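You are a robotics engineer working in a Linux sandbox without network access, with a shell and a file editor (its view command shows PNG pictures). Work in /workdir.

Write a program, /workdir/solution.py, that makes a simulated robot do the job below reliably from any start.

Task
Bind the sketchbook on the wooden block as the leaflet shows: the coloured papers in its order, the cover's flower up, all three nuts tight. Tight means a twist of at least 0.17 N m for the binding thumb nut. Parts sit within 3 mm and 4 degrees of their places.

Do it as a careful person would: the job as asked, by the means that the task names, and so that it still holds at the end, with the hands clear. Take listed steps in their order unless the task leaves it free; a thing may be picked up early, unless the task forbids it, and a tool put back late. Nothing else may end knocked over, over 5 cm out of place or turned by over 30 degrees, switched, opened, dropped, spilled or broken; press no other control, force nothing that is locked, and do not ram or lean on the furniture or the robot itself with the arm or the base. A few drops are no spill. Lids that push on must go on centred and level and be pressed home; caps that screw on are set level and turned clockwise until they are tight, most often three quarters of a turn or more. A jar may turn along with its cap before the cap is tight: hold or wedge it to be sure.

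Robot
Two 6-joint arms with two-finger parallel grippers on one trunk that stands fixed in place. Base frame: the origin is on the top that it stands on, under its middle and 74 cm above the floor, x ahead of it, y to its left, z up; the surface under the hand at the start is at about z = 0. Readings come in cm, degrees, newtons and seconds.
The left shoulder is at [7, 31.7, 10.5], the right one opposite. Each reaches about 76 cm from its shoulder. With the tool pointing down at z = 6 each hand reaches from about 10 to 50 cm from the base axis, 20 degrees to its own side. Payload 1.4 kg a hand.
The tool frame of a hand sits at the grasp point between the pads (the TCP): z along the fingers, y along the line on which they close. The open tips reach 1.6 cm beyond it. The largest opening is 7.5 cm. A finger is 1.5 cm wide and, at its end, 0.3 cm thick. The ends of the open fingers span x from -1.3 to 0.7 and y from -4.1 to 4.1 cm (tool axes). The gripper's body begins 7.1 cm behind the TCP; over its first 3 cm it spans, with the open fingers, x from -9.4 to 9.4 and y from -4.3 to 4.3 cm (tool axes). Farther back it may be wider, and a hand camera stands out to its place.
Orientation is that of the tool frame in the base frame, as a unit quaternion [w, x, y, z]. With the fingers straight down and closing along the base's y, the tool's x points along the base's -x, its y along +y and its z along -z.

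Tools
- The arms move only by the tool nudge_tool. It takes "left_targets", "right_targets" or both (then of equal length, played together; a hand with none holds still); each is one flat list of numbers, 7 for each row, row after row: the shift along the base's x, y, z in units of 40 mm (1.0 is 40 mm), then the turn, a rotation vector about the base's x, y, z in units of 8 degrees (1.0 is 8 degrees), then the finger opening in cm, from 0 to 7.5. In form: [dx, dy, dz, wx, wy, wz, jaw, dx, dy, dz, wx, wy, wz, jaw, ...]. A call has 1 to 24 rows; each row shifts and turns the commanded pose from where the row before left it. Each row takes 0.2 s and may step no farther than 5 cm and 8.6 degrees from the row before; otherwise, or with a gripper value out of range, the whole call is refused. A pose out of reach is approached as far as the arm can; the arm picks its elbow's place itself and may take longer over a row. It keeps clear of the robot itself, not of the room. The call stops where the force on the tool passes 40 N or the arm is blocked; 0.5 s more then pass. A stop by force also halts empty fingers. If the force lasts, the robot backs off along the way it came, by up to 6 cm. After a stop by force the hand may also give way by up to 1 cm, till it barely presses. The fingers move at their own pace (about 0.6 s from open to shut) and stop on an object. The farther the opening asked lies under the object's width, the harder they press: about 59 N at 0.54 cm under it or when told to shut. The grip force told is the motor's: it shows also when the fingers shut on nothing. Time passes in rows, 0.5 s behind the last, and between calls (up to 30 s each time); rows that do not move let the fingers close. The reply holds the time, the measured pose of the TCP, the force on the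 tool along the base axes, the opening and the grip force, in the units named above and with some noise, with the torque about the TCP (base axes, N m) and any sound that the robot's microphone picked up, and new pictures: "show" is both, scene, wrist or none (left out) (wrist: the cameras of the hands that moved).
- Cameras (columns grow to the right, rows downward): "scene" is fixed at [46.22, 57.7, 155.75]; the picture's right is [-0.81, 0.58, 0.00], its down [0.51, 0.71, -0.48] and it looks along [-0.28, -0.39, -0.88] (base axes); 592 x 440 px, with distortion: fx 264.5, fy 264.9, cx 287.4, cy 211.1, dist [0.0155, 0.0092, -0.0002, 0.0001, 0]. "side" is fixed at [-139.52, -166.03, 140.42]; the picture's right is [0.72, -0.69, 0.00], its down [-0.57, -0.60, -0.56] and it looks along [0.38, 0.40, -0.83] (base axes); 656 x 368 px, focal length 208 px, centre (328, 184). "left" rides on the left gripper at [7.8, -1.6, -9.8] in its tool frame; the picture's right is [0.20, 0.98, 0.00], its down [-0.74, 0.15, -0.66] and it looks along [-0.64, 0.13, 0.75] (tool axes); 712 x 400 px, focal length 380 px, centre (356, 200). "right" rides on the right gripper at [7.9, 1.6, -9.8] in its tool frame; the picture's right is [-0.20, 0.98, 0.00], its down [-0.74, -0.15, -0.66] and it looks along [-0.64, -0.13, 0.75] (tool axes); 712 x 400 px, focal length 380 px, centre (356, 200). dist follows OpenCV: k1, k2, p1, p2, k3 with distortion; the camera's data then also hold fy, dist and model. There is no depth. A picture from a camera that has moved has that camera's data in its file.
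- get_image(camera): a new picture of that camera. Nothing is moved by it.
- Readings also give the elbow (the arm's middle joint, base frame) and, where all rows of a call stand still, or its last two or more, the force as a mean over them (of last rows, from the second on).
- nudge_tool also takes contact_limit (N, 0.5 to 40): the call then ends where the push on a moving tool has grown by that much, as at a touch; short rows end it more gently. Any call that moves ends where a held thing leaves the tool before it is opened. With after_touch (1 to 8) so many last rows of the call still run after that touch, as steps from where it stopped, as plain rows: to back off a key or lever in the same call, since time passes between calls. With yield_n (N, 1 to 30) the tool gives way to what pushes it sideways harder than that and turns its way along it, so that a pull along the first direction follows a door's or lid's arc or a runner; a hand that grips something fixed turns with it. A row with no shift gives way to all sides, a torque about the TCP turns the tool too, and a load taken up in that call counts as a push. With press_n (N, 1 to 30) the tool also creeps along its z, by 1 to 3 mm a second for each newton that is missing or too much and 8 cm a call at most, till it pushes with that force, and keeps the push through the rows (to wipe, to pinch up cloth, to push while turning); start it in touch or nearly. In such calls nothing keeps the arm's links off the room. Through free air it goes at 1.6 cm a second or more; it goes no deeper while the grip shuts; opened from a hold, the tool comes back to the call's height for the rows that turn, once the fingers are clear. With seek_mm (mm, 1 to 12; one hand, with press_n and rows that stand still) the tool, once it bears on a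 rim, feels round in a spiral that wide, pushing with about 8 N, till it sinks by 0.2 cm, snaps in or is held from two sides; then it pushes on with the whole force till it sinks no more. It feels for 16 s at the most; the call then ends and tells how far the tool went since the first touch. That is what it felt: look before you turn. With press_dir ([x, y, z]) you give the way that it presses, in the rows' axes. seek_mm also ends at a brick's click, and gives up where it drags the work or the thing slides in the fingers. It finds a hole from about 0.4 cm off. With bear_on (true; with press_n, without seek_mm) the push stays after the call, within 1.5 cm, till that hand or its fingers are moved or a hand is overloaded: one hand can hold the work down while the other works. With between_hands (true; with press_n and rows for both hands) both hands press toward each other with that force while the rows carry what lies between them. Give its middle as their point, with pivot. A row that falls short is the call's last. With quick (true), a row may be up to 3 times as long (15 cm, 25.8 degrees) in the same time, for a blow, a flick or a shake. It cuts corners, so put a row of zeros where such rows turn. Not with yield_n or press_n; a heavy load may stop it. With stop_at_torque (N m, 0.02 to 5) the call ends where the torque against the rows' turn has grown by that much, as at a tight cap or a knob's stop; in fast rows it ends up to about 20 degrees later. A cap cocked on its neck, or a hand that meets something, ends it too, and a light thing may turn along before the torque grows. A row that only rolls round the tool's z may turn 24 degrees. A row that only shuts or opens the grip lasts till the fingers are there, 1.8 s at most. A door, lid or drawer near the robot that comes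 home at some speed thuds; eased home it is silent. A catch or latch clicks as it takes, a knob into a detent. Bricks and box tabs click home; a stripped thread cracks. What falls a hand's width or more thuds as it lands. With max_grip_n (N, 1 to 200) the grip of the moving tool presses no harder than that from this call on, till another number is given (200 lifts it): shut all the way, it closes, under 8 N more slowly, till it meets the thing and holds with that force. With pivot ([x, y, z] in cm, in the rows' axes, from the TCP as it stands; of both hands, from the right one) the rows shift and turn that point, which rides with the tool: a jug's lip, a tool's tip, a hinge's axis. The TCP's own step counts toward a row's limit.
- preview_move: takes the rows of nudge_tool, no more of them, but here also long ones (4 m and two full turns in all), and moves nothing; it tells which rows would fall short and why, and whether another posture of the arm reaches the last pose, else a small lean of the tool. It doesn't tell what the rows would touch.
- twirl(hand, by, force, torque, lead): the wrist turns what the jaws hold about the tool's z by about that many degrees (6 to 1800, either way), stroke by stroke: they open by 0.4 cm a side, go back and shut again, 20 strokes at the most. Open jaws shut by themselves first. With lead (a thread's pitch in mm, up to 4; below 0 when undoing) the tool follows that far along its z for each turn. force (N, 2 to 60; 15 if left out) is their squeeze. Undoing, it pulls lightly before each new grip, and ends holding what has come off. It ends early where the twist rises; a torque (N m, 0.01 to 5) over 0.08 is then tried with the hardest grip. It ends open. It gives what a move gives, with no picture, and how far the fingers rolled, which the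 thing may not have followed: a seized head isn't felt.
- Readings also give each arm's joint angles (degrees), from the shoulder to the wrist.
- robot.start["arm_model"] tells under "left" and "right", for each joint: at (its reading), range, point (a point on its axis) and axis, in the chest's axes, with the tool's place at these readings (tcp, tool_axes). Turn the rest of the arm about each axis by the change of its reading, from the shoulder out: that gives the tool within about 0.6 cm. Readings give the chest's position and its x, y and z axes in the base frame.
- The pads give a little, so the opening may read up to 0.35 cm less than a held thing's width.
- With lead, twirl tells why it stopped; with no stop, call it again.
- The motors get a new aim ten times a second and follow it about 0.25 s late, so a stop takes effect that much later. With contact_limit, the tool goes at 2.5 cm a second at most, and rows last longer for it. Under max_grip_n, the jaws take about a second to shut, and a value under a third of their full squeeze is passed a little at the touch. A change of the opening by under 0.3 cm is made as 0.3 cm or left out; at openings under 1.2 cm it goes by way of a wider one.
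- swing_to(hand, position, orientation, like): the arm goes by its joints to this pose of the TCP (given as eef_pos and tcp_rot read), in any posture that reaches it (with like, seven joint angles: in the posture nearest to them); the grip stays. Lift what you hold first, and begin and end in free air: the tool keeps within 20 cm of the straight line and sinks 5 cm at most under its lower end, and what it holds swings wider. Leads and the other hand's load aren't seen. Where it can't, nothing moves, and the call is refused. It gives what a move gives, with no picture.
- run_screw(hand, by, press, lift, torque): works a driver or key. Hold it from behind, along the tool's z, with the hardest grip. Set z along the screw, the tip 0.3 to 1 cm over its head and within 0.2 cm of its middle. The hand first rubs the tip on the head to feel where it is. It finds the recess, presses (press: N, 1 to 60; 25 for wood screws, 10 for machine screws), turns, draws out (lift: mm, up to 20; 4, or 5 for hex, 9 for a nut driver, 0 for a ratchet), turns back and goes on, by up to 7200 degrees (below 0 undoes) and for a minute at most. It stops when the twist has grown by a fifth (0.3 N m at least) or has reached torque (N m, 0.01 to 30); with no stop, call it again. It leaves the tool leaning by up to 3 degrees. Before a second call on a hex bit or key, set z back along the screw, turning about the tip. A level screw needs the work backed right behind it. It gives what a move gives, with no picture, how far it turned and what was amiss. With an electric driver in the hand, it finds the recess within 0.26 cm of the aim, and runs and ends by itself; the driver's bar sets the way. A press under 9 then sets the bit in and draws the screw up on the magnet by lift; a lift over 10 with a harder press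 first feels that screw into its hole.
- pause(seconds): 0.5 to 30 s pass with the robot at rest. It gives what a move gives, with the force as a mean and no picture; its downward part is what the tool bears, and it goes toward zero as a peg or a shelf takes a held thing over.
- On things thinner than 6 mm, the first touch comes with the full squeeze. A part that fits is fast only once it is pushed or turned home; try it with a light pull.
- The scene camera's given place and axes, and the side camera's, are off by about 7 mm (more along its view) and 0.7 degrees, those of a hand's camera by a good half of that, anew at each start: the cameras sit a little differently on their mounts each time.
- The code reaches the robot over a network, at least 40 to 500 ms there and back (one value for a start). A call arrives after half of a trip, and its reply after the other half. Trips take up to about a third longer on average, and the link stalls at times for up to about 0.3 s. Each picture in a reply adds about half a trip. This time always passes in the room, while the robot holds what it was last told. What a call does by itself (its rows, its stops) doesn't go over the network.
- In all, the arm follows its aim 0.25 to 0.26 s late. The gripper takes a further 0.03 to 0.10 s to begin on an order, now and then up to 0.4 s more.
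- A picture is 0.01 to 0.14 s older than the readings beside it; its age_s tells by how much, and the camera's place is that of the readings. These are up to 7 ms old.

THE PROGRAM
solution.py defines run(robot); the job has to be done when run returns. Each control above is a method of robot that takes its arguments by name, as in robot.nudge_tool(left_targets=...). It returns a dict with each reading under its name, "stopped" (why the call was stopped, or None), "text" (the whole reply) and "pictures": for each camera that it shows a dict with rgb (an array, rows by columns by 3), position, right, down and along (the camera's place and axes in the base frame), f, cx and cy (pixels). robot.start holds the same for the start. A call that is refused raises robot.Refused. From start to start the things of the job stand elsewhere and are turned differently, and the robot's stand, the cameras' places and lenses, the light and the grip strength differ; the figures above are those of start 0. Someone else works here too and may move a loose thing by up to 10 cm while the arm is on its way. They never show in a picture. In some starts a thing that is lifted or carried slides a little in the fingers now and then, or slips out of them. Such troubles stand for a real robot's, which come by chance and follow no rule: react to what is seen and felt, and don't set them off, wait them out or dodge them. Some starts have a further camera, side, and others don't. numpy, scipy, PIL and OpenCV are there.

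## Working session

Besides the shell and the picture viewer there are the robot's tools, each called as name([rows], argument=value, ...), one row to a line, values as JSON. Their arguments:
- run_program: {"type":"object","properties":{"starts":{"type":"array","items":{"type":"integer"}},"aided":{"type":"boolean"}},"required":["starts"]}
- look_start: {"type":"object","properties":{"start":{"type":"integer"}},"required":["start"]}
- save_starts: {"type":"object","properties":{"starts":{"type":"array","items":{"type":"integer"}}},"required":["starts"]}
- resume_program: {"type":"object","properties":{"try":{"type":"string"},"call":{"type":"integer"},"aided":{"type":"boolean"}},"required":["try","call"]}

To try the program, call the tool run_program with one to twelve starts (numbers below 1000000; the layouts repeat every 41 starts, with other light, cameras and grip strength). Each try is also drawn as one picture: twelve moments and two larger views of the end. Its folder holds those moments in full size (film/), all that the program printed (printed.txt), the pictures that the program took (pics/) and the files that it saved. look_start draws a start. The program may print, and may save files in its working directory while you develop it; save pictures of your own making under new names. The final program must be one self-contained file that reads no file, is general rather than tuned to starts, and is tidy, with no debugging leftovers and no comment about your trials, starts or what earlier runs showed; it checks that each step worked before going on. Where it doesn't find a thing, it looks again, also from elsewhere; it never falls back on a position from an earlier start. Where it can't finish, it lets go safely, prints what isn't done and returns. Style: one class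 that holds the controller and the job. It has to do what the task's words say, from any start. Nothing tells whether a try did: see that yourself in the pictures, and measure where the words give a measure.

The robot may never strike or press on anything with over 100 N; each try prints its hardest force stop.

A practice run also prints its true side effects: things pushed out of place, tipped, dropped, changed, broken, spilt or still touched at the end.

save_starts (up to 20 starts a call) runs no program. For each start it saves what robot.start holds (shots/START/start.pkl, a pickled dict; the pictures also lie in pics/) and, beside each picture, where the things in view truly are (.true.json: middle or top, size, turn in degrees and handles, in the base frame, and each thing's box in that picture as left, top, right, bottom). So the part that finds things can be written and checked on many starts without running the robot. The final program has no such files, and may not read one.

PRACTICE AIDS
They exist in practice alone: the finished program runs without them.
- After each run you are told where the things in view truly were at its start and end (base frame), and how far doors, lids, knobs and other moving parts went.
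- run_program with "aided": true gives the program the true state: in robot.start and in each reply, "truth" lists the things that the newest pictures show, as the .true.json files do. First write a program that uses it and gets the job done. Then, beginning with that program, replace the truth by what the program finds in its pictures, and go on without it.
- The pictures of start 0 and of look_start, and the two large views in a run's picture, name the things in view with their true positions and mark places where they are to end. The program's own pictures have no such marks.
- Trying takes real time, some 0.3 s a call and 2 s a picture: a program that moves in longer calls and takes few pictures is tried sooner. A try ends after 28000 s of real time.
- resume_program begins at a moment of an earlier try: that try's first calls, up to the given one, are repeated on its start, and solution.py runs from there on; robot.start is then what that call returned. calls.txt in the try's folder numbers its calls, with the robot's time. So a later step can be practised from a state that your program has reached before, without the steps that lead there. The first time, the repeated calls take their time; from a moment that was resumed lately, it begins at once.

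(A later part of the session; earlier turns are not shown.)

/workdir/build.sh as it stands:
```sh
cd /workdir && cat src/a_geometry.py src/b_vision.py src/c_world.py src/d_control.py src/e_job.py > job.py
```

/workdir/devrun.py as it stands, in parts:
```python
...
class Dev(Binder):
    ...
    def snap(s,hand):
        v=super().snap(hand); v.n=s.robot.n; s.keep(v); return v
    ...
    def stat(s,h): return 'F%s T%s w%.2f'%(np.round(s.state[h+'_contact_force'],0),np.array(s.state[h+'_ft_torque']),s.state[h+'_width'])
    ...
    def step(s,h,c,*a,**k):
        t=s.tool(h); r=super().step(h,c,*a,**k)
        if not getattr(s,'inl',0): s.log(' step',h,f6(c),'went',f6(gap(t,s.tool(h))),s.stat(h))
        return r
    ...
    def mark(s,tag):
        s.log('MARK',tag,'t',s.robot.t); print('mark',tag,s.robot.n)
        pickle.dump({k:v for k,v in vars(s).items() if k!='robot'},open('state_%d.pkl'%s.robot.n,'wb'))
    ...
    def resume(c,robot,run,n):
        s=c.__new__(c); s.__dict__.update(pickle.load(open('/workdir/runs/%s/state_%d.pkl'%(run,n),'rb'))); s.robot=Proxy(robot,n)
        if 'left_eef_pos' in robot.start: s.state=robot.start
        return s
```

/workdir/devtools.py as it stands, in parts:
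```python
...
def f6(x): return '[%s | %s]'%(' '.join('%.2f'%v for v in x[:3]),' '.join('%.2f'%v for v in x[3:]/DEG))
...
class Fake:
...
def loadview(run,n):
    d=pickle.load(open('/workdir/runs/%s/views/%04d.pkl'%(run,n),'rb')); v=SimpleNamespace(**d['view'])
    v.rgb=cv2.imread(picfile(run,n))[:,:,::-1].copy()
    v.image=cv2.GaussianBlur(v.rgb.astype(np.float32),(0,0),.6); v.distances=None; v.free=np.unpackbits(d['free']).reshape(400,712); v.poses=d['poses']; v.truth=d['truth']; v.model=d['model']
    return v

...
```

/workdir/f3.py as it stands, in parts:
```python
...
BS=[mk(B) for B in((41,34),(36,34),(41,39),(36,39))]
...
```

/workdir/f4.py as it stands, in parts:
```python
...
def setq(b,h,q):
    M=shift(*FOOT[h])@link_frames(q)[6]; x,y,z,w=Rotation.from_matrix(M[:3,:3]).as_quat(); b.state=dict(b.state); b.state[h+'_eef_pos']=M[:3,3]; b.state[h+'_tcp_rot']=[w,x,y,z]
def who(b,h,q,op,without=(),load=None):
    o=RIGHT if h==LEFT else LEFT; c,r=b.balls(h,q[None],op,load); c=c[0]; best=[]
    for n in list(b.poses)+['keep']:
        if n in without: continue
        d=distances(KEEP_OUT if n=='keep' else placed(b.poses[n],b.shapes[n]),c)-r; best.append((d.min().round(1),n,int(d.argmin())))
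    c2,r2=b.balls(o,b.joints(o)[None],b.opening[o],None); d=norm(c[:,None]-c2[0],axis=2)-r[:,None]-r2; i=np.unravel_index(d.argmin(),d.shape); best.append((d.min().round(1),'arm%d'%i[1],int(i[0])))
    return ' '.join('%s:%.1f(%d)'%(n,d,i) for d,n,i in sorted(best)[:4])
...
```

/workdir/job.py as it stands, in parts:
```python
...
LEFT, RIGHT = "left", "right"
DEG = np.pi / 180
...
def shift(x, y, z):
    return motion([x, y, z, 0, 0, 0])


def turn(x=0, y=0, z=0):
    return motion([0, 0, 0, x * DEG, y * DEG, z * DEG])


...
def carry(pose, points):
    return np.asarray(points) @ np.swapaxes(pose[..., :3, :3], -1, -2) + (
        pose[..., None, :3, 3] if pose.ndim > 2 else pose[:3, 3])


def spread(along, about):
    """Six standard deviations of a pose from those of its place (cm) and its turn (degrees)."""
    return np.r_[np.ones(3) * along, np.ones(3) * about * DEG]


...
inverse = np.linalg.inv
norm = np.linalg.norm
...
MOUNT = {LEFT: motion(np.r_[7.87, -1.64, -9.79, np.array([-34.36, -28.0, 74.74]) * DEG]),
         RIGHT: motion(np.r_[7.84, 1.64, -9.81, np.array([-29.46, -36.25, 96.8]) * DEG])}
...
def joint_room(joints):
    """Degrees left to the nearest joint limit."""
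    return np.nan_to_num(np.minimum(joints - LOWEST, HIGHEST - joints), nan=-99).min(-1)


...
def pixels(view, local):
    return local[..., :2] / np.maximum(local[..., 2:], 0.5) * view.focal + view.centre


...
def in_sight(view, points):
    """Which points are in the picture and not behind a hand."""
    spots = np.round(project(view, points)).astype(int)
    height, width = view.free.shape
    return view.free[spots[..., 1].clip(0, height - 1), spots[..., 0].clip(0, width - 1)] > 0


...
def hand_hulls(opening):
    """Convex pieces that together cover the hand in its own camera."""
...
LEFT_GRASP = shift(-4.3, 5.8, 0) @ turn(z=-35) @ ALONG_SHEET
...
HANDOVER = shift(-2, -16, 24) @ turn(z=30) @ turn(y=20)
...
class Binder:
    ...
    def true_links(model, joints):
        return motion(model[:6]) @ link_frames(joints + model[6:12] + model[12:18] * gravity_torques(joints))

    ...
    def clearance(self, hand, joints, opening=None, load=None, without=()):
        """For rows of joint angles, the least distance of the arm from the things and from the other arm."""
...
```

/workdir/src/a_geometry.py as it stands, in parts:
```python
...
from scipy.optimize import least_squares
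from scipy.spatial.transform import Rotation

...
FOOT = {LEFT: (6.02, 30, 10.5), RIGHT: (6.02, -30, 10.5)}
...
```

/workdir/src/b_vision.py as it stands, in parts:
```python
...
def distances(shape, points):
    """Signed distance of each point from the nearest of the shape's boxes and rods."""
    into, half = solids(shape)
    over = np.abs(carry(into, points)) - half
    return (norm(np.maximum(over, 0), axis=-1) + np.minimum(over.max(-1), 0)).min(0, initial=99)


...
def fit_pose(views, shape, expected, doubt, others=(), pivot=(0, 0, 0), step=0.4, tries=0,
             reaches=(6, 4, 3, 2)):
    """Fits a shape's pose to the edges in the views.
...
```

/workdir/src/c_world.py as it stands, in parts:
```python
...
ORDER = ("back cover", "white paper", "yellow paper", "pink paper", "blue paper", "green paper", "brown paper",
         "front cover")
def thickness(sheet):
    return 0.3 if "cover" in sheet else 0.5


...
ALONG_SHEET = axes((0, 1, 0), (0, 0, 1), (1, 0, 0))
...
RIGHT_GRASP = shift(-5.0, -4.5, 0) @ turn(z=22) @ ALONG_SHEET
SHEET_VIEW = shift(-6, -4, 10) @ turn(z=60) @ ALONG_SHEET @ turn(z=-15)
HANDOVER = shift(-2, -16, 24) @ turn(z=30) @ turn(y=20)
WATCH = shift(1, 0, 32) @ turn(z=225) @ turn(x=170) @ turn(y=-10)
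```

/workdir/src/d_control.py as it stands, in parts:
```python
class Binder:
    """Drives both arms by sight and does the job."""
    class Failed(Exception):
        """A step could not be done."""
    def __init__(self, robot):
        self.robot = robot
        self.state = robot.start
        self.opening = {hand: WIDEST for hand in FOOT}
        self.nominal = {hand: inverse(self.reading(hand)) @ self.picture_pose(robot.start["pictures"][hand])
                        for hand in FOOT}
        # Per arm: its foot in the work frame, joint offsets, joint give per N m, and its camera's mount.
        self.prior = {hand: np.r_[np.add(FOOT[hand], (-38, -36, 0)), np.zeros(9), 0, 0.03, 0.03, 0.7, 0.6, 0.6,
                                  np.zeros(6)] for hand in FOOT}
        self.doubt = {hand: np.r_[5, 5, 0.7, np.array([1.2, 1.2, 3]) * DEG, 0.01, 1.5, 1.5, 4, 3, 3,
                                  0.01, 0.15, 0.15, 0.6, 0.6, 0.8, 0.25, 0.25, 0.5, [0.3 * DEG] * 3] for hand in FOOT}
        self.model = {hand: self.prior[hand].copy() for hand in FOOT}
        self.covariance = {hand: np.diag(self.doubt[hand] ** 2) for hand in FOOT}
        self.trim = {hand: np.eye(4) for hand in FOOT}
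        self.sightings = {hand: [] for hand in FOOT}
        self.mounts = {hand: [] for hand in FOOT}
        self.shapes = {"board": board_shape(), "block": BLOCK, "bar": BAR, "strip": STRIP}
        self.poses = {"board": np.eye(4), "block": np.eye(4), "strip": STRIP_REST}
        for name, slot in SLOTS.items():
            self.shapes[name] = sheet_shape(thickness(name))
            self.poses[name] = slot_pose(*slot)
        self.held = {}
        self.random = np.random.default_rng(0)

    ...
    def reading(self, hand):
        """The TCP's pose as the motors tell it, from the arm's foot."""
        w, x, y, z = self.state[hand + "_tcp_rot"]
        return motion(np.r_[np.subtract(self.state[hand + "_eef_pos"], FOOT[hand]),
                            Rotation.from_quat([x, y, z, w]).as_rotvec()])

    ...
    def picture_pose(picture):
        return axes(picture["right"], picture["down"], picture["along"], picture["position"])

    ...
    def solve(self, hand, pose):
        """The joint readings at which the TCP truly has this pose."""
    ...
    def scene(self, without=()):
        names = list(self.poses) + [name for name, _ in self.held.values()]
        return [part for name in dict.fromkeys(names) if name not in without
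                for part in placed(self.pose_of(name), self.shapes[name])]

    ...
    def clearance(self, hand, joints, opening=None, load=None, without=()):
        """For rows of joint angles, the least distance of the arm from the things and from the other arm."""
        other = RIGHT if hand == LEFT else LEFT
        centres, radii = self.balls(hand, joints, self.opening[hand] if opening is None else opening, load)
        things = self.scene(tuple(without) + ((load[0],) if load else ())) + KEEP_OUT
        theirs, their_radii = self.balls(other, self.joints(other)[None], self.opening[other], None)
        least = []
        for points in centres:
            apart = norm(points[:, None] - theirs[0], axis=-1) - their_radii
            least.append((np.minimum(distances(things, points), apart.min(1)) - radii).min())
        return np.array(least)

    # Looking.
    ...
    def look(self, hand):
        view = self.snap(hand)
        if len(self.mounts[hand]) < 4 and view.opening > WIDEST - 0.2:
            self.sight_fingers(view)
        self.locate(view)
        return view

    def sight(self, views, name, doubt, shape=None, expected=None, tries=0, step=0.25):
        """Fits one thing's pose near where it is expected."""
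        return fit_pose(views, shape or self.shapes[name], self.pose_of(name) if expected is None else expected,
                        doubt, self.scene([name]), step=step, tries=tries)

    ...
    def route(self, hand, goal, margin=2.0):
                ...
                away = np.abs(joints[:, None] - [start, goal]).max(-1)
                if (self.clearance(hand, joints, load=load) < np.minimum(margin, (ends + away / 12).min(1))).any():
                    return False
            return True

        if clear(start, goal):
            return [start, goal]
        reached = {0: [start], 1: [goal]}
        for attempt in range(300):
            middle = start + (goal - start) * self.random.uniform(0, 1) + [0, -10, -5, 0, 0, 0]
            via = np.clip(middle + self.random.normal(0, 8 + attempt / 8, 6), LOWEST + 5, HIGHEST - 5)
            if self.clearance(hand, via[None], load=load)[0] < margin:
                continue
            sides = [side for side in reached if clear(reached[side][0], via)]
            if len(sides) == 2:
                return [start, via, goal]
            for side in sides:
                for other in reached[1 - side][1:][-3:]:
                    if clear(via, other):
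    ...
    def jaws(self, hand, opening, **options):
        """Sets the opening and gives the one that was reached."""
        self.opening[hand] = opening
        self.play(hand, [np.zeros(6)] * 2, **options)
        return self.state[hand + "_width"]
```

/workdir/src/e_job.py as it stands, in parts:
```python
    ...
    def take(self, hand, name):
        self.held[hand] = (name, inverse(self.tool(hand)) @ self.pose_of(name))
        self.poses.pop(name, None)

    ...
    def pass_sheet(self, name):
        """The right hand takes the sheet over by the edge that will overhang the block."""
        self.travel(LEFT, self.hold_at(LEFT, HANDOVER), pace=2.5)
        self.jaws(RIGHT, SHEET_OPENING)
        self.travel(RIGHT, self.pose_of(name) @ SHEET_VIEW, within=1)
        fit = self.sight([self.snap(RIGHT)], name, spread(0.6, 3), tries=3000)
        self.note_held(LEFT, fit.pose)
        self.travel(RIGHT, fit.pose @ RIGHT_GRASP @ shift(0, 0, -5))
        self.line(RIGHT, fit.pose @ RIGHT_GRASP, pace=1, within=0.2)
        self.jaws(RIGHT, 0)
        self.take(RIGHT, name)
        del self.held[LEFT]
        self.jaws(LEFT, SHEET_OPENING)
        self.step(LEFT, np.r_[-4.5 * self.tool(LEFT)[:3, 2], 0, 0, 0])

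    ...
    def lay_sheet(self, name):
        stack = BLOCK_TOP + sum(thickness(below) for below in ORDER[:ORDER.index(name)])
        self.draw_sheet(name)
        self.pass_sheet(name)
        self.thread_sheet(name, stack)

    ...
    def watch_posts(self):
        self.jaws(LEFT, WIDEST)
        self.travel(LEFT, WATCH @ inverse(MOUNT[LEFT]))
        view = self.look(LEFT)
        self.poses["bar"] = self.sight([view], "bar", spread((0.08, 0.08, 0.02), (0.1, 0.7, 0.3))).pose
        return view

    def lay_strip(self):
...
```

```bash
cd /workdir && cat > solution.py <<'E'
import sys; sys.path.insert(0,'/workdir')
from devrun import *
def run(robot):
    s=Dev.resume(robot,'009_start10',68)
    print(robot.start['text'][:1500])
    s.opening={LEFT:0,RIGHT:2.6}
    v0=loadview('009_start10',84); s.poses=dict(v0.poses); s.model[RIGHT]=v0.model
    def probe(tag):
        v=s.snap(RIGHT); c0=v.camera.copy(); sh=s.scene()
        v.camera=v0.camera_true@inverse(v0.camera)@c0 if tag=='a' else c0
        g=fit_pose([v],sh,np.eye(4),spread(.8,2.5),[],v.camera[:3,3],.5,30000,(12,8,5,3,2)); c=inverse(g.pose)@v.camera
        print(tag,'%.2f'%g.share,f6(gap(c0,c)),np.array(s.state['right_joint angles']),v.joints,s.stat(RIGHT))
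    v0.camera_true=v0.camera.copy()
    probe('a'); s.state=robot.pause(seconds=2); probe('b')
    for k in range(3):
        s.step(RIGHT,np.array([-.6,-.8,0,0,0,0])); probe('c')
E
```

```text
(no output)
```

resume_program(try="009_start10", call=83, aided=true)

```text
start 10: the program ran to its end; ended at 172 s after 9 calls; force stops 0; side effects: cover back is still touched; picture: runs/010_start10/film.png
truly, at the start (base frame, cm): post bar middle [27.1, 47.3, 3.5], turned -8.0 degrees; back cover middle [37.8, 13.5, 6.8], turned 90.0 degrees; white paper block middle [41.8, 64.5, 6.8], turned 90.0 degrees; yellow paper block middle [45.8, 13.5, 6.8], turned 90.0 degrees; pink paper block middle [45.8, 64.5, 6.8], turned 90.0 degrees; blue paper block middle [33.8, 13.5, 6.8], turned 90.0 degrees; green paper block middle [37.8, 64.5, 6.8], turned 90.0 degrees; brown paper block middle [41.8, 13.5, 6.8], turned 90.0 degrees; front cover middle [33.8, 64.5, 6.8], turned 90.0 degrees; spine strip middle [25.5, 12.0, 2.2], turned -90.0 degrees; binding thumb nut middle [26.8, 63.3, 1.5], turned -127.0 degrees; yellow t-shirt middle [43.7, -16.0, 2.2], its own corners (two of the hem, then the upper outer ends) [[38.7, -18.3, 0.3], [44.1, -15.4, 0.2], [46.9, -22.2, 0.1], [39.3, -4.5, 0.1]], the middle of its top edge [48.2, -12.5, 0.2], 22% lying open; bookbinding board middle [35.0, 39.0, 2.0], turned -90.0 degrees; binding block middle [41.0, 39.0, 3.4], turned -90.0 degrees; paint box middle [33.8, 34.0, -16.3], turned -90.0 degrees; paint kit board middle [41.0, 34.0, -17.4], turned -90.0 degrees
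truly, at the end (base frame, cm): post bar middle [43.7, 38.9, 8.0], turned -90.0 degrees; back cover middle [39.3, 23.0, 23.9], turned 120.0 degrees; white paper block middle [41.8, 64.5, 6.8], turned 90.0 degrees; yellow paper block middle [45.8, 13.5, 6.8], turned 90.0 degrees; pink paper block middle [45.8, 64.5, 6.8], turned 90.0 degrees; blue paper block middle [33.8, 13.5, 6.8], turned 90.0 degrees; green paper block middle [37.8, 64.5, 6.8], turned 90.0 degrees; brown paper block middle [41.8, 13.5, 6.8], turned 90.0 degrees; front cover middle [33.8, 64.5, 6.8], turned 90.0 degrees; spine strip middle [25.5, 12.0, 2.2], turned -90.0 degrees; binding thumb nut middle [26.8, 63.3, 1.5], turned -127.0 degrees; binding block middle [41.0, 39.0, 3.4], turned -90.0 degrees; bookbinding board middle [35.0, 39.0, 2.0], turned -90.0 degrees; bookbinding leaflet middle [61.7, 41.0, 13.3], turned -91.0 degrees; paint box middle [33.8, 34.0, -16.3], turned -90.0 degrees; paint kit board middle [41.0, 34.0, -17.4], turned -90.0 degrees
t: 155.6
left_eef_pos: [32.91, 26.06, 25.66]
left_tcp_rot: [0.487, 0.529, 0.598, 0.353]
left_contact_force: [-0.1, -0.1, 0.2]
left_ft_torque: [0.0, 0.02, 0.03]
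left_width: 0.22
left_gripper_force: 55.4
left_joint angles: [31.7, -51.6, 0.0, 140.4, 18.9, 115.0, -69.7]
left_elbow: [-9.9, 39.8, 26.9]
right_eef_pos: [41.43, 17.76, 34.24]
right_tcp_rot: [-0.043, 0.013, 0.77, 0.637]
right_contact_force: [3.7, 3.0, 1.4]
right_ft_torque: [-0.09, 0.03, 0.01]
right_width: 2.57
right_gripper_force: 0.0
right_joint angles: [37.9, 49.2, 0.0, 27.4, 31.6, 36.4, 80.0]
right_elbow: [23.4, -16.51, 27.8]
right joints allow a turn about the tool's z of: [30.0, -10.0]
chest position: [0.01, -0.01, 10.53]
chest axes: [[1.0, 0.0, 0.0], [0.0, 1.0, 0.0], [0.0, 0.0, 1.0]]
a 0.90 [-0.40 -0.47 1.04 | 2.41 -2.66 -0.17] [37.9 49.2  0.  27.4 31.6 36.4 80. ] [37.96 49.47 26.41 31.49 53.49 80.06] F[4. 3. 1.] T[-0.09  0.03  0.01] w2.57
b 0.89 [-0.14 -0.16 -0.34 | -0.03 -0.09 -0.18] [37.9 48.9  0.  27.8 31.  36.4 80. ] [37.95 49.52 26.67 31.41 53.55 80.07] F[2. 3. 1.] T[-0.06  0.08 -0.03] w2.57
c 0.90 [-0.06 0.10 -0.66 | -0.63 0.66 0.02] [37.6 42.6  0.  38.7 24.8 36.2 79.8] [37.73 43.32 37.99 25.3  53.73 79.86] F[-3. -2. -2.] T[-0.01 -0.03 -0.08] w2.57
c 0.90 [-0.11 0.13 -0.18 | 0.00 -0.07 0.10] [37.4 39.8  0.  44.5 23.4 35.9 79.7] [37.44 40.1  43.93 23.64 54.02 79.69] F[-1.  1. -1.] T[-0.02  0.03 -0.03] w2.57
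c 0.92 [-0.06 0.09 -0.14 | 0.07 -0.06 0.11] [36.9 36.4  0.  49.7 21.5 35.5 79.5] [37.   36.65 49.26 21.69 54.42 79.49] F[4. 3. 2.] T[-0.02  0.04  0.  ] w2.57
```

```bash
cd /workdir && cat > g2.py <<'E'
from f4 import *
for run,n,nm,stn in(('009_start4',84,'back cover',60),('009_start2',151,'white paper',121)):
    b=Binder(Fake(st)); b.__dict__.update(pickle.load(open('runs/%s/state_%d.pkl'%(run,stn),'rb')))
    v=loadview(run,n); setq(b,LEFT,v.joints); b.poses=dict(v.poses); sp=b.poses.pop(nm); b.opening={LEFT:7.5,RIGHT:0}
    q=b.solve(RIGHT,sp@RIGHT_GRASP); setq(b,RIGHT,q); b.held={RIGHT:(nm,inverse(RIGHT_GRASP))}
    goal=b.solve(RIGHT,shift(2.7,0,13.8)@turn(y=2)@shift(-4.8,0,0)@RIGHT_GRASP)
    print(q,goal)
    for t in np.linspace(0,1,11): print('%.1f'%t,who(b,RIGHT,q+(goal-q)*t,0,load=b.held[RIGHT]))
E
python g2.py
```

```text
[ 54.13  10.56 100.96   3.06  -1.53  97.44] [ 77.59  58.65  64.91 -23.25 -56.06  93.75]
0.0 keep:6.2(0) arm52:7.6(158) yellow paper:9.2(122) brown paper:9.9(128)
0.1 arm44:6.0(158) keep:6.2(0) yellow paper:9.3(116) brown paper:10.3(121)
0.2 arm52:4.9(157) keep:6.2(0) yellow paper:9.5(116) blue paper:9.6(18)
0.3 arm60:3.4(156) keep:6.2(0) blue paper:8.6(18) brown paper:9.3(15)
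0.4 arm60:1.6(155) keep:6.2(0) blue paper:7.4(21) brown paper:8.6(15)
0.5 arm70:-0.0(154) blue paper:6.0(18) keep:6.2(0) brown paper:7.9(15)
0.6 arm66:-0.4(154) blue paper:4.5(18) keep:6.2(0) brown paper:7.4(15)
0.7 arm54:-0.3(154) blue paper:2.9(15) keep:6.2(0) bar:7.0(157)
0.8 arm30:0.0(143) blue paper:1.5(15) bar:5.9(157) keep:6.2(0)
0.9 arm30:1.3(137) blue paper:2.0(15) bar:4.6(151) keep:6.2(0)
1.0 arm1:2.1(28) bar:3.0(122) blue paper:4.0(95) keep:6.2(0)
[ 43.64   7.2  105.56  -2.24  11.63  97.09] [ 72.76  48.95  84.24 -38.22 -50.61  96.21]
0.0 keep:5.9(0) arm52:7.2(158) yellow paper:8.8(122) brown paper:9.6(128)
0.1 arm38:5.3(158) keep:5.9(0) yellow paper:8.8(116) brown paper:9.8(121)
0.2 arm44:4.2(157) keep:5.9(0) yellow paper:8.8(115) blue paper:9.0(21)
0.3 arm52:2.8(156) keep:5.9(0) blue paper:7.8(21) brown paper:8.3(15)
0.4 arm60:1.2(155) keep:5.9(0) blue paper:6.6(21) brown paper:7.5(15)
0.5 arm52:-0.1(155) blue paper:5.3(21) keep:5.9(0) brown paper:6.8(15)
0.6 arm56:-0.4(154) blue paper:3.9(18) keep:5.9(0) brown paper:6.5(15)
0.7 arm32:-0.1(143) blue paper:2.4(15) keep:5.9(0) bar:6.2(157)
0.8 arm30:0.4(143) blue paper:1.0(15) bar:5.3(157) keep:5.9(0)
0.9 arm30:1.5(137) blue paper:1.7(15) bar:4.3(151) keep:5.9(0)
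1.0 arm30:2.7(138) bar:3.1(122) blue paper:4.0(95) keep:5.9(0)
```

```bash
cd /workdir && cat > g3.py <<'E'
from f4 import *
import job
v=loadview('009_start4',74); b=BS[0]
# mask for open 2.6 only own hand
cov=np.zeros((400,712),np.uint8)
for hull in hand_hulls(2.6): cv2.fillConvexPoly(cov,cv2.convexHull(np.int32(pixels(v,carry(inverse(MOUNT[RIGHT]),hull)))),1)
cov[:8]=cov[-8:]=1; cov[:,:8]=cov[:,-8:]=1; v.free=1-cv2.dilate(cov,np.ones((15,15),np.uint8))
pts=carry(HANDOVER,np.array([(x,y,0) for x in np.linspace(-5.9,5.9,5) for y in np.linspace(-7.4,7.4,5)]))
rng=np.random.default_rng(0); res=[]
for b in BS: setq(b,LEFT,b.solve(LEFT,HANDOVER@LEFT_GRASP)); b.opening[LEFT]=0; b.poses['white paper']=HANDOVER
for k in range(60000):
    p=np.round(rng.uniform([-15,-45,20],[5,-25,42])); yaw,pit,rol=np.round(rng.uniform([20,70,-90],[120,150,90])/5)*5
    T=shift(*p)@turn(z=yaw)@turn(y=pit)@turn(z=180+rol)
    v.camera=T@MOUNT[RIGHT]
    if (carry(inverse(v.camera),pts)[:,2]<5).any() or not in_sight(v,pts).all(): continue
    d=v.camera[:3,3]-HANDOVER[:3,3]; el=np.arcsin(d@HANDOVER[:3,2]/norm(d))/DEG
    if el<30 or norm(d)>36: continue
    qs=np.array([b.solve(RIGHT,T) for b in BS])
    if joint_room(qs).min()<12 or qs[:,2].min()<50: continue
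    c=min(b.clearance(RIGHT,q[None],2.6)[0] for b,q in zip(BS,qs))
    if c>4: res.append((el-norm(d),p,yaw,pit,rol,el,norm(d),c,qs[1],qs[2]))
res.sort(key=lambda r:-r[0]); print(len(res))
for r in res[:12]: print(r[1],r[2:5],'el %.0f d %.0f c %.1f'%r[5:8],r[8].round(),r[9].round())
E
python g3.py | sed 's/np.float64//g'
```

```text
0
```

```bash
cd /workdir && sed -i 's/^for k in range(60000):/import collections; C=collections.Counter()\nfor k in range(60000):/; s/not in_sight(v,pts).all(): continue/in_sight(v,pts).mean()<.9: C[1]+=1; continue/; s/if el<30 or norm(d)>36: continue/if el<28 or norm(d)>42: C[2]+=1; continue/; s/qs\[:,2\].min()<50: continue/qs[:,2].min()<45: C[3]+=1; continue/; s/print(len(res))/print(len(res),C)/; s/\[20,70,-90\],\[120,150,90\]/[20,60,-180],[130,150,180]/' g3.py && python g3.py | sed 's/np.float64//g'
```

```text
0 Counter({1: 52535, 2: 7019, 3: 446})
```

```bash
cd /workdir && cat > g3.py <<'E'
from f4 import *
import job,collections
v=loadview('009_start4',74); b=BS[0]
cov=np.zeros((400,712),np.uint8)
for hull in hand_hulls(2.6): cv2.fillConvexPoly(cov,cv2.convexHull(np.int32(pixels(v,carry(inverse(MOUNT[RIGHT]),hull)))),1)
cov[:8]=cov[-8:]=1; cov[:,:8]=cov[:,-8:]=1; v.free=1-cv2.dilate(cov,np.ones((15,15),np.uint8))
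pts=carry(HANDOVER,np.array([(x,y,0) for x in np.linspace(-5.9,5.9,5) for y in np.linspace(-7.4,7.4,5)]))
rng=np.random.default_rng(0); res=[]; C=collections.Counter()
for b in BS: setq(b,LEFT,b.solve(LEFT,HANDOVER@LEFT_GRASP)); b.opening[LEFT]=0; b.poses['white paper']=HANDOVER
b=BS[2]
Q=rng.uniform([20,-10,45,-75,-75,-105],[80,60,120,75,75,105],(300000,6)); Ts=b.true_links(b.model[RIGHT],Q)[:,6]; cams=Ts@MOUNT[RIGHT]
d=cams[:,:3,3]-HANDOVER[:3,3]; D=norm(d,axis=1); el=np.arcsin(d@HANDOVER[:3,2]/D)/DEG; ok=(np.abs(el)>22)&(D<40)&((-d*cams[:,:3,2]).sum(1)/D>.75); print(ok.sum())
for T,cam,el,d in zip(Ts[ok],cams[ok],el[ok],D[ok]):
    v.camera=cam
    if (carry(inverse(v.camera),pts)[:,2]<5).any() or in_sight(v,pts).mean()<.9: C[1]+=1; continue
    qs=np.array([b.solve(RIGHT,T) for b in BS])
    if joint_room(qs).min()<10 or qs[:,2].min()<45: C[3]+=1; continue
    c=min(b.clearance(RIGHT,q[None],2.6)[0] for b,q in zip(BS,qs))
    if c>3: res.append((abs(el)-d,T[:3,3],T[:3,2],T[:3,0],el,d,c,qs[1],qs[2]))
res.sort(key=lambda r:-r[0]); print(len(res),C)
for r in res[:12]: print(r[1].round(),r[2].round(1),r[3].round(1),'el %.0f d %.0f c %.1f'%r[4:7],r[7].round(),r[8].round())
E
python g3.py
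```

```text
19011
214 Counter({1: 18513, 3: 73})
[ -9. -28.  20.] [ 0.9  0.3 -0.1] [-0.  -0.2 -1. ] el -45 d 25 c 3.6 [ 79.  -2. 127. -24. -58.   2.] [ 73.  11. 113. -25. -53.  -0.]
[-10. -24.  21.] [ 0.2  1.  -0.1] [ 0.4 -0.2 -0.9] el -39 d 23 c 3.0 [ 59. -10. 132. -24.  19. -27.] [ 56.   5. 117. -24.  22. -27.]
[-12. -26.  23.] [-0.1  1.   0. ] [-0.2 -0.  -1. ] el -36 d 25 c 4.9 [ 47.  -8. 133. -36.  46.  13.] [ 46.   7. 118. -36.  47.  13.]
[-10. -29.  20.] [-0.2  1.  -0.1] [ 0.2 -0.1 -1. ] el -37 d 26 c 3.9 [ 42.  -9. 132. -21.  57. -21.] [ 43.   7. 117. -21.  57. -21.]
[-14. -26.  19.] [ 0.3  0.9 -0.3] [ 0.5 -0.4 -0.8] el -35 d 27 c 5.9 [ 69. -16. 132.  -6.   4. -37.] [ 64.  -1. 119.  -8.   9. -39.]
[  4. -26.  19.] [-0.1  1.  -0.2] [-0.5 -0.2 -0.8] el -30 d 23 c 3.8 [31. 24. 93. -0. 61.  6.] [33. 40. 68.  7. 59.  8.]
[ -7. -31.  23.] [-0.2  1.   0.1] [-0.1  0.1 -1. ] el -33 d 27 c 4.2 [ 31.   3. 132. -60.  71.  18.] [ 33.  16. 116. -55.  69.  16.]
[  5. -28.  20.] [ 0.   1.  -0.1] [-0.1 -0.1 -1. ] el -32 d 25 c 3.5 [ 30.  17. 110. -29.  58.  -1.] [ 32.  31.  90. -24.  56.  -0.]
[ -9. -27.  25.] [-0.  1. -0.] [-0.1 -0.  -1. ] el -30 d 24 c 4.3 [ 43.  -9. 126. -24.  49.   5.] [ 44.   6. 111. -25.  49.   5.]
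[ -7. -28.  23.] [-0.4  0.9 -0.2] [ 0.2 -0.1 -1. ] el -29 d 24 c 3.7 [ 37.   4. 107.  12.  73. -42.] [ 38.  19.  90.  13.  72. -39.]
[-10. -25.  26.] [ 0.5  0.9 -0.2] [-0.2 -0.1 -1. ] el -29 d 24 c 3.6 [ 62. -14. 121.  -7.  -0.   4.] [ 59.   1. 108.  -9.   3.   4.]
[-13. -31.  22.] [ 0.9  0.2 -0.3] [-0.2 -0.3 -0.9] el -34 d 29 c 4.9 [ 85.  -3. 109.  27. -67.  27.] [ 78.   8. 100.  16. -61.  17.]
```

```bash
cd /workdir && sed -i 's/(np.abs(el)>22)/(el>22)/; s/300000/900000/; s/in_sight(v,pts).mean()<.9/in_sight(v,pts).mean()<.8/' g3.py && python g3.py
```

```text
3175
437 Counter({1: 2656, 3: 71})
[  2. -24.  36.] [-0.4  0.9  0.1] [0.9 0.3 0.4] el 34 d 24 c 5.2 [ 35.  21. 101. -65.  74. -84.] [ 36.  36.  78. -54.  73. -87.]
[  1. -25.  38.] [ 0.3  0.9 -0.3] [-0.8  0.4  0.4] el 37 d 27 c 6.0 [ 37.   8.  78.  26.  33. 103.] [ 38.  27.  54.  31.  32. 104.]
[ -1. -21.  37.] [ 0.3  0.9 -0.2] [-0.9  0.3  0.2] el 33 d 23 c 6.0 [42. 11. 81. 13. 32. 93.] [43. 29. 56. 20. 31. 93.]
[ -1. -18.  34.] [-0.   1.  -0.1] [-1.   0.   0.2] el 29 d 20 c 5.0 [41. 21. 80. -2. 49. 95.] [42. 40. 50.  8. 48. 95.]
[  3. -23.  38.] [ 0.2  0.9 -0.2] [ 1.  -0.2  0.1] el 34 d 26 c 6.0 [  47.    6.   81.   18.   29. -101.] [  47.   24.   59.   23.   29. -101.]
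[  9. -23.  40.] [-0.1  1.   0. ] [1.  0.1 0.2] el 37 d 30 c 6.0 [ 33.  21.  78. -15.  65. -98.] [ 35.  40.  48.  -4.  64. -98.]
[ -1. -22.  39.] [ 0.1  1.  -0.1] [-1.   0.1  0.2] el 32 d 25 c 6.0 [39. 15. 78.  4. 48. 95.] [40. 35. 50. 12. 47. 96.]
[  2. -23.  34.] [-0.2  1.   0. ] [0.9 0.2 0.2] el 29 d 23 c 4.5 [  37.   12.  101.  -25.   67. -103.] [  38.   28.   79.  -19.   66. -103.]
[ -2. -23.  39.] [ 0.5  0.8 -0.3] [ 0.8 -0.5  0.2] el 32 d 26 c 6.0 [  62.    3.   82.   25.   -6. -101.] [  59.   19.   62.   28.   -3. -102.]
[  6. -23.  37.] [-0.1  1.   0. ] [1.  0.1 0.1] el 31 d 26 c 6.0 [ 35.  15.  90. -21.  63. -88.] [ 37.  32.  66. -14.  61. -88.]
[ -3. -25.  40.] [ 0.4  0.8 -0.4] [ 0.9 -0.4  0.2] el 34 d 29 c 6.0 [  60.    2.   73.   38.    2. -103.] [  57.   19.   53.   42.    4. -104.]
[  3. -26.  42.] [ 0.   1.  -0.1] [ 1.  -0.   0.2] el 35 d 30 c 6.0 [  37.    4.   86.    7.   52. -104.] [  38.   20.   66.   10.   51. -104.]
```

```bash
cd /workdir && cat > g4.py <<'E'
from f4 import *
v=loadview('009_start4',74); b=BS[0]
for b in BS: setq(b,LEFT,b.solve(LEFT,HANDOVER@LEFT_GRASP)); b.opening[LEFT]=0; b.poses['white paper']=HANDOVER
print(HANDOVER@RIGHT_GRASP)
cov=np.zeros((400,712),np.uint8)
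for hull in hand_hulls(2.6): cv2.fillConvexPoly(cov,cv2.convexHull(np.int32(pixels(v,carry(inverse(MOUNT[RIGHT]),hull)))),1)
cov[:8]=cov[-8:]=1; cov[:,:8]=cov[:,-8:]=1; v.free=1-cv2.dilate(cov,np.ones((9,9),np.uint8))
pts=carry(HANDOVER,np.array([(x,y,0) for x in np.linspace(-5.9,5.9,5) for y in np.linspace(-7.4,7.4,5)]))
res=[]
for x,y,z,a,t,r in itertools.product((-9,-7,-5),(-7,-5,-3),(8,10),(22,35,45),(0,-10,-20),(0,-15)):
    T=HANDOVER@shift(x,y,z)@turn(z=a)@ALONG_SHEET@turn(x=-t)@turn(z=r); v.camera=T@MOUNT[RIGHT]
    s=in_sight(v,pts).mean(); qs=np.array([b.solve(RIGHT,T) for b in BS])
    if s>.8 and joint_room(qs).min()>10 and qs[:,2].min()>48:
        d=v.camera[:3,3]-HANDOVER[:3,3]; res.append((s,np.arcsin(d@HANDOVER[:3,2]/norm(d))/DEG,(x,y,z,a,t,r),qs[2].round(),min(b.clearance(RIGHT,q[None],2.6)[0] for b,q in zip(BS,qs))))
for r in sorted(res,key=lambda r:-r[0]*50-r[1])[:10]: print(r)
for b in BS:
    b.poses['bar']=SEAT; b.poses.pop('white paper'); 
    for up in (5,):
      W=shift(0,2,up)@WATCH@inverse(MOUNT[LEFT]); ql=b.solve(LEFT,W); setq(b,LEFT,ql); b.opening[LEFT]=7.5; load=('white paper',inverse(RIGHT_GRASP))
      q=b.solve(RIGHT,HANDOVER@RIGHT_GRASP)
      for st_ in ((-5,0,14.5),(-5,-3,15.5)):
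        g=b.solve(RIGHT,shift(2.7,0,0)@shift(*st_)@turn(y=4)@shift(-4.8,0,0)@RIGHT_GRASP)
        print(ql.round(),g.round(),b.clearance(RIGHT,np.linspace(q,g,9),0,load).round(1))
E
python g4.py | sed 's/np.float64//g'
```

```text
[[ -0.77   0.3    0.57  -3.82]
 [  0.63   0.17   0.76 -22.25]
 [  0.13   0.94  -0.32  25.71]
 [  0.     0.     0.     1.  ]]
((0.84), (33.37346782263343), (-5, -3, 10, 35, 0, 0), array([47., 27., 60., 20., 19., 96.]), (6.0))
((0.84), (32.854621507218646), (-5, -3, 10, 45, 0, 0), array([44., 32., 56., 19., 32., 96.]), (6.0))
((0.84), (32.020886013854344), (-5, -5, 10, 45, 0, 0), array([42., 30., 58., 19., 34., 95.]), (6.0))
((0.88), (29.584967223893727), (-7, -5, 10, 45, 0, 0), array([42., 26., 63., 18., 33., 95.]), (6.0))
((0.84), (30.237282745108583), (-7, -3, 10, 45, 0, 0), array([45., 27., 61., 18., 31., 96.]), (6.0))
((0.84), (28.269648128317385), (-9, -3, 10, 35, 0, 0), array([49., 19., 69., 19., 17., 97.]), (6.0))
((0.84), (27.948297345833517), (-9, -5, 10, 35, 0, 0), array([46., 17., 71., 19., 20., 96.]), (6.0))
((0.92), (23.464591781705884), (-9, -3, 10, 45, 0, -15), array([45., 24., 61., 21., 30., 81.]), (6.0))
((0.84), (27.446193405907998), (-9, -5, 10, 45, 0, 0), array([43., 21., 68., 18., 33., 95.]), (6.0))
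((0.84), (26.78137658177873), (-9, -7, 10, 45, 0, 0), array([40., 20., 69., 18., 35., 94.]), (6.0))
[ 32.   8.  79.  77. -28. -91.] [ 79.  45.  88. -36. -57.  97.] [6.  6.  4.4 3.1 2.5 3.4 4.1 3.9 1.4]
[ 32.   8.  79.  77. -28. -91.] [ 79.  38.  97. -39. -57.  97.] [6.  6.  5.1 3.8 3.4 3.4 4.3 4.1 1.6]
[ 38.  -0.  88.  79. -30. -85.] [ 85.  43.  90. -35. -63.  99.] [ 6.   6.   4.2  2.6  1.9  2.8  2.4  0.  -2.5]
[ 38.  -0.  88.  79. -30. -85.] [ 85.  37. 100. -38. -63.  99.] [ 6.   6.   4.9  3.5  2.9  2.9  3.   0.7 -2.3]
[ 39.  16.  69.  83. -30. -83.] [ 80.  56.  67. -26. -58.  97.] [6.  6.  4.2 2.8 2.2 3.1 3.7 2.8 2. ]
[ 39.  16.  69.  83. -30. -83.] [ 80.  48.  80. -31. -58.  97.] [6.  6.  5.  3.6 3.2 3.2 3.6 2.  1.2]
[ 45.   8.  79.  84. -31. -76.] [ 86.  54.  70. -26. -63.  99.] [ 6.   5.9  4.   2.4  1.6  2.1  0.6  0.6 -0.5]
[ 45.   8.  79.  84. -31. -76.] [ 85.  46.  82. -30. -63.  99.] [ 6.   6.   4.8  3.2  2.7  2.3  0.3 -0.7 -2.2]
```

```bash
cd /workdir && cat > g5.py <<'E'
from f4 import *
v=loadview('009_start4',84)
cov=np.zeros((400,712),np.uint8)
for hull in hand_hulls(7.5): cv2.fillConvexPoly(cov,cv2.convexHull(np.int32(pixels(v,carry(inverse(MOUNT[LEFT]),hull)))),1)
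cov[:8]=cov[-8:]=1; cov[:,:8]=cov[:,-8:]=1; v.free=1-cv2.dilate(cov,np.ones((13,13),np.uint8))
edge=np.array([(x,y,11) for x in np.linspace(-8,3.8,8) for y in (-7.4,7.4)]+[(3.8,y,11) for y in np.linspace(-7.4,7.4,9)]+[(-8,y,11) for y in np.linspace(-2,7.4,5)])
ho=np.array([(2.7+dx,y+dy,z) for y in POSTS for dx in(-1,1) for dy in(-1,1) for z in(6,12)])
rng=np.random.default_rng(1); res=[]
def score(p,verbose=False):
    W=shift(*p[:3])@turn(z=p[3])@turn(x=p[4])@turn(y=p[5]); v.camera=W
    if not in_sight(v,ho).all(): return -99
    vis=in_sight(v,edge).mean(); T=W@inverse(MOUNT[LEFT]); qs=np.array([b.solve(LEFT,T) for b in BS]); room=joint_room(qs).min()
    if room<6 or vis<.75: return -99
    cs=[]
    for b,ql in zip(BS,qs):
        b.poses['bar']=SEAT; setq(b,LEFT,ql); b.opening[LEFT]=7.5
        cs.append(b.clearance(RIGHT,b.path,0,('back cover',inverse(RIGHT_GRASP))))
    cs=np.array(cs)
    if verbose: print(p,'vis %.2f'%vis,'room %.0f'%room,qs[3].round(),T[:3,3].round(),cs.min(0).round(1))
    return min(cs[:,:-2].min(),3)+min(room,15)/5+vis*4-norm(p[:2]-[2,0])/8-(p[2]-32)/6
for b in BS:
    q=b.solve(RIGHT,HANDOVER@RIGHT_GRASP); g=b.solve(RIGHT,shift(2.7,0,13.8)@turn(y=3)@shift(-4.8,0,0)@RIGHT_GRASP); b.path=np.linspace(q,g,9)[3:]; b.poses.pop('back cover')
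score(np.array([1,0,32,225,170,-10.]),1)
for k in range(2500):
    p=np.round(rng.uniform([-4,-4,31,150,150,-30],[7,8,39,290,200,30])); res.append((score(p),p))
for it in range(3):
  res.sort(key=lambda r:-r[0]); res=res[:5]
  for k in range(150):
    p=np.round(res[k%5][1]+rng.normal(0,[1,1,1,6,3,3])); res.append((score(p),p))
res.sort(key=lambda r:-r[0])
for s,p in res[:6]: score(p,1)
E
time python g5.py | sed 's/np.float64//g'
```

```text
[ -1.  -0.  38. 232. 175. -15.] vis 0.83 room 15 [ 45.  -4.  92.  73. -34. -85.] [ 0.  3. 26.] [1.9 1.9 3.1 1.9 1.5 2.7]
[  1.  -0.  38. 229. 174. -15.] vis 0.80 room 14 [ 42.   1.  87.  74. -33. -84.] [ 2.  3. 26.] [1.9 2.3 3.4 1.9 1.5 2.5]
[  2.  -0.  38. 232. 172. -13.] vis 0.80 room 13 [ 41.   1.  86.  75. -30. -89.] [ 3.  3. 26.] [1.9 2.4 3.5 1.9 1.5 2.5]
[  1.   0.  38. 236. 169. -12.] vis 0.90 room 11 [ 42.  -2.  87.  77. -27. -91.] [ 1.  3. 26.] [2.  2.1 3.3 1.9 1.5 2.6]
[  1.  -2.  39. 234. 169. -20.] vis 0.80 room 14 [ 39.  -4.  87.  72. -25. -90.] [ 2.  3. 27.] [2.7 3.5 3.8 1.9 1.5 2.6]
[  2.   1.  39. 235. 171. -17.] vis 0.77 room 14 [ 42.   1.  83.  74. -28. -89.] [ 3.  5. 27.] [3.7 3.5 3.8 1.9 1.5 2.5]
real	0m11.586s
user	0m11.670s
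sys	0m0.081s
```

```bash
cd /workdir && python - <<'E'
import re
def sub(f,a,b):
    s=open(f).read(); assert a in s,(f,a); open(f,'w').write(s.replace(a,b))
sub('src/c_world.py','SHEET_VIEW = shift(-6, -4, 10) @ turn(z=60) @ ALONG_SHEET @ turn(z=-15)','SHEET_VIEW = shift(-7, -5, 10) @ turn(z=45) @ ALONG_SHEET')
sub('src/c_world.py','WATCH = shift(1, 0, 32) @ turn(z=225) @ turn(x=170) @ turn(y=-10)','WATCH = shift(1, 0, 38) @ turn(z=232) @ turn(x=172) @ turn(y=-15)')
sub('src/d_control.py','''        self.nominal = {hand: inverse(self.reading(hand)) @ self.picture_pose(robot.start["pictures"][hand])
                        for hand in FOOT}
''','')
sub('src/d_control.py','''        least = []
        for points in centres:
            apart = norm(points[:, None] - theirs[0], axis=-1) - their_radii
            least.append((np.minimum(distances(things, points), apart.min(1)) - radii).min())
        return np.array(least)
''','''        points = centres.reshape(-1, 3)
        apart = np.minimum(distances(things, points), (cdist(points, theirs[0]) - their_radii).min(1))
        return (apart.reshape(len(joints), -1) - radii).min(1)
''')
sub('src/a_geometry.py','from scipy.spatial.transform','from scipy.spatial.distance import cdist\nfrom scipy.spatial.transform')
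sub('src/d_control.py','''        for attempt in range(300):
''','''        for attempt in range(300):
            margin = min(margin, 3 - attempt / 120)
''')
sub('src/e_job.py','''        fit = self.sight([self.snap(RIGHT)], name, spread(0.6, 3), tries=3000)
''','''        fit = self.sight([self.look(RIGHT)], name, spread(0.6, 3), tries=3000)
''')
sub('src/e_job.py','''        self.jaws(RIGHT, 0)
        self.take(RIGHT, name)
''','''        if self.jaws(RIGHT, 0) < thickness(name) - 0.2:
            raise self.Failed("the right hand missed the " + name)
        self.take(RIGHT, name)
''')
E
sh build.sh; cat > solution.py <<'E'
import sys; sys.path.insert(0,'/workdir')
from devrun import *
def run(robot):
    s=Dev.resume(robot,'009_start2',121)
    try:
        for n in ORDER[1:]: s.lay_sheet(n); s.mark(n)
        s.watch_posts(); s.mark('posts'); s.lay_strip(); s.mark('strip')
    except Exception: traceback.print_exc(limit=-2,file=sys.stdout)
E
```

```text
(no output)
```

resume_program(try="009_start2", call=121, aided=true)

```text
start 2: the program ran to its end; ended at 866 s after 387 calls; force stops 0; side effects: none; picture: runs/011_start2/film.png
truly, at the start (base frame, cm): post bar middle [22.2, 66.4, 3.5], turned -132.0 degrees; back cover middle [37.8, 8.5, 6.8], turned 90.0 degrees; white paper block middle [41.8, 59.5, 6.8], turned 90.0 degrees; yellow paper block middle [45.8, 8.5, 6.8], turned 90.0 degrees; pink paper block middle [45.8, 59.5, 6.8], turned 90.0 degrees; blue paper block middle [33.8, 8.5, 6.8], turned 90.0 degrees; green paper block middle [37.8, 59.5, 6.8], turned 90.0 degrees; brown paper block middle [41.8, 8.5, 6.8], turned 90.0 degrees; front cover middle [33.8, 59.5, 6.8], turned 90.0 degrees; spine strip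 middle [25.5, 7.0, 2.2], turned -90.0 degrees; binding thumb nut middle [29.8, 21.0, 1.5], turned -48.0 degrees; binding thumb nut middle [20.2, 29.0, 1.5], turned 28.0 degrees; binding thumb nut middle [26.8, 33.8, 1.5], turned -8.0 degrees; yellow t-shirt middle [43.7, -21.0, 2.2], its own corners (two of the hem, then the upper outer ends) [[38.7, -23.3, 0.3], [44.1, -20.4, 0.2], [46.9, -27.2, 0.1], [39.3, -9.5, 0.1]], the middle of its top edge [48.2, -17.5, 0.2], 22% lying open; bookbinding board middle [35.0, 34.0, 2.0], turned -90.0 degrees; binding block middle [41.0, 34.0, 3.4], turned -90.0 degrees
truly, at the end (base frame, cm): post bar middle [43.6, 33.9, 8.0], turned 90.0 degrees; back cover middle [38.8, 33.9, 6.1], turned 90.0 degrees; white paper block middle [38.8, 33.9, 6.4], turned -90.0 degrees; yellow paper block middle [38.8, 33.9, 6.9], turned 90.0 degrees; pink paper block middle [38.8, 33.9, 7.4], turned -90.0 degrees; blue paper block middle [38.8, 33.9, 7.9], turned 90.0 degrees; green paper block middle [38.8, 33.9, 8.4], turned -90.0 degrees; brown paper block middle [38.8, 33.9, 8.9], turned 90.0 degrees; front cover middle [38.8, 33.9, 9.3], turned -90.0 degrees; spine strip middle [43.6, 34.0, 9.7], turned 90.0 degrees; binding thumb nut middle [29.8, 21.0, 1.5], turned -48.0 degrees; binding thumb nut middle [20.2, 29.0, 1.5], turned 28.0 degrees; binding thumb nut middle [26.8, 33.8, 1.5], turned -8.0 degrees; binding block middle [41.0, 34.0, 3.4], turned -90.0 degrees; bookbinding leaflet middle [61.5, 40.1, 13.3], turned -90.0 degrees; bookbinding board middle [35.0, 34.0, 2.0], turned -90.0 degrees
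mark white paper 172
mark yellow paper 224
mark pink paper 279
mark blue paper 325
mark green paper 373
mark brown paper 420
mark front cover 472
mark posts 475
mark strip 508
```

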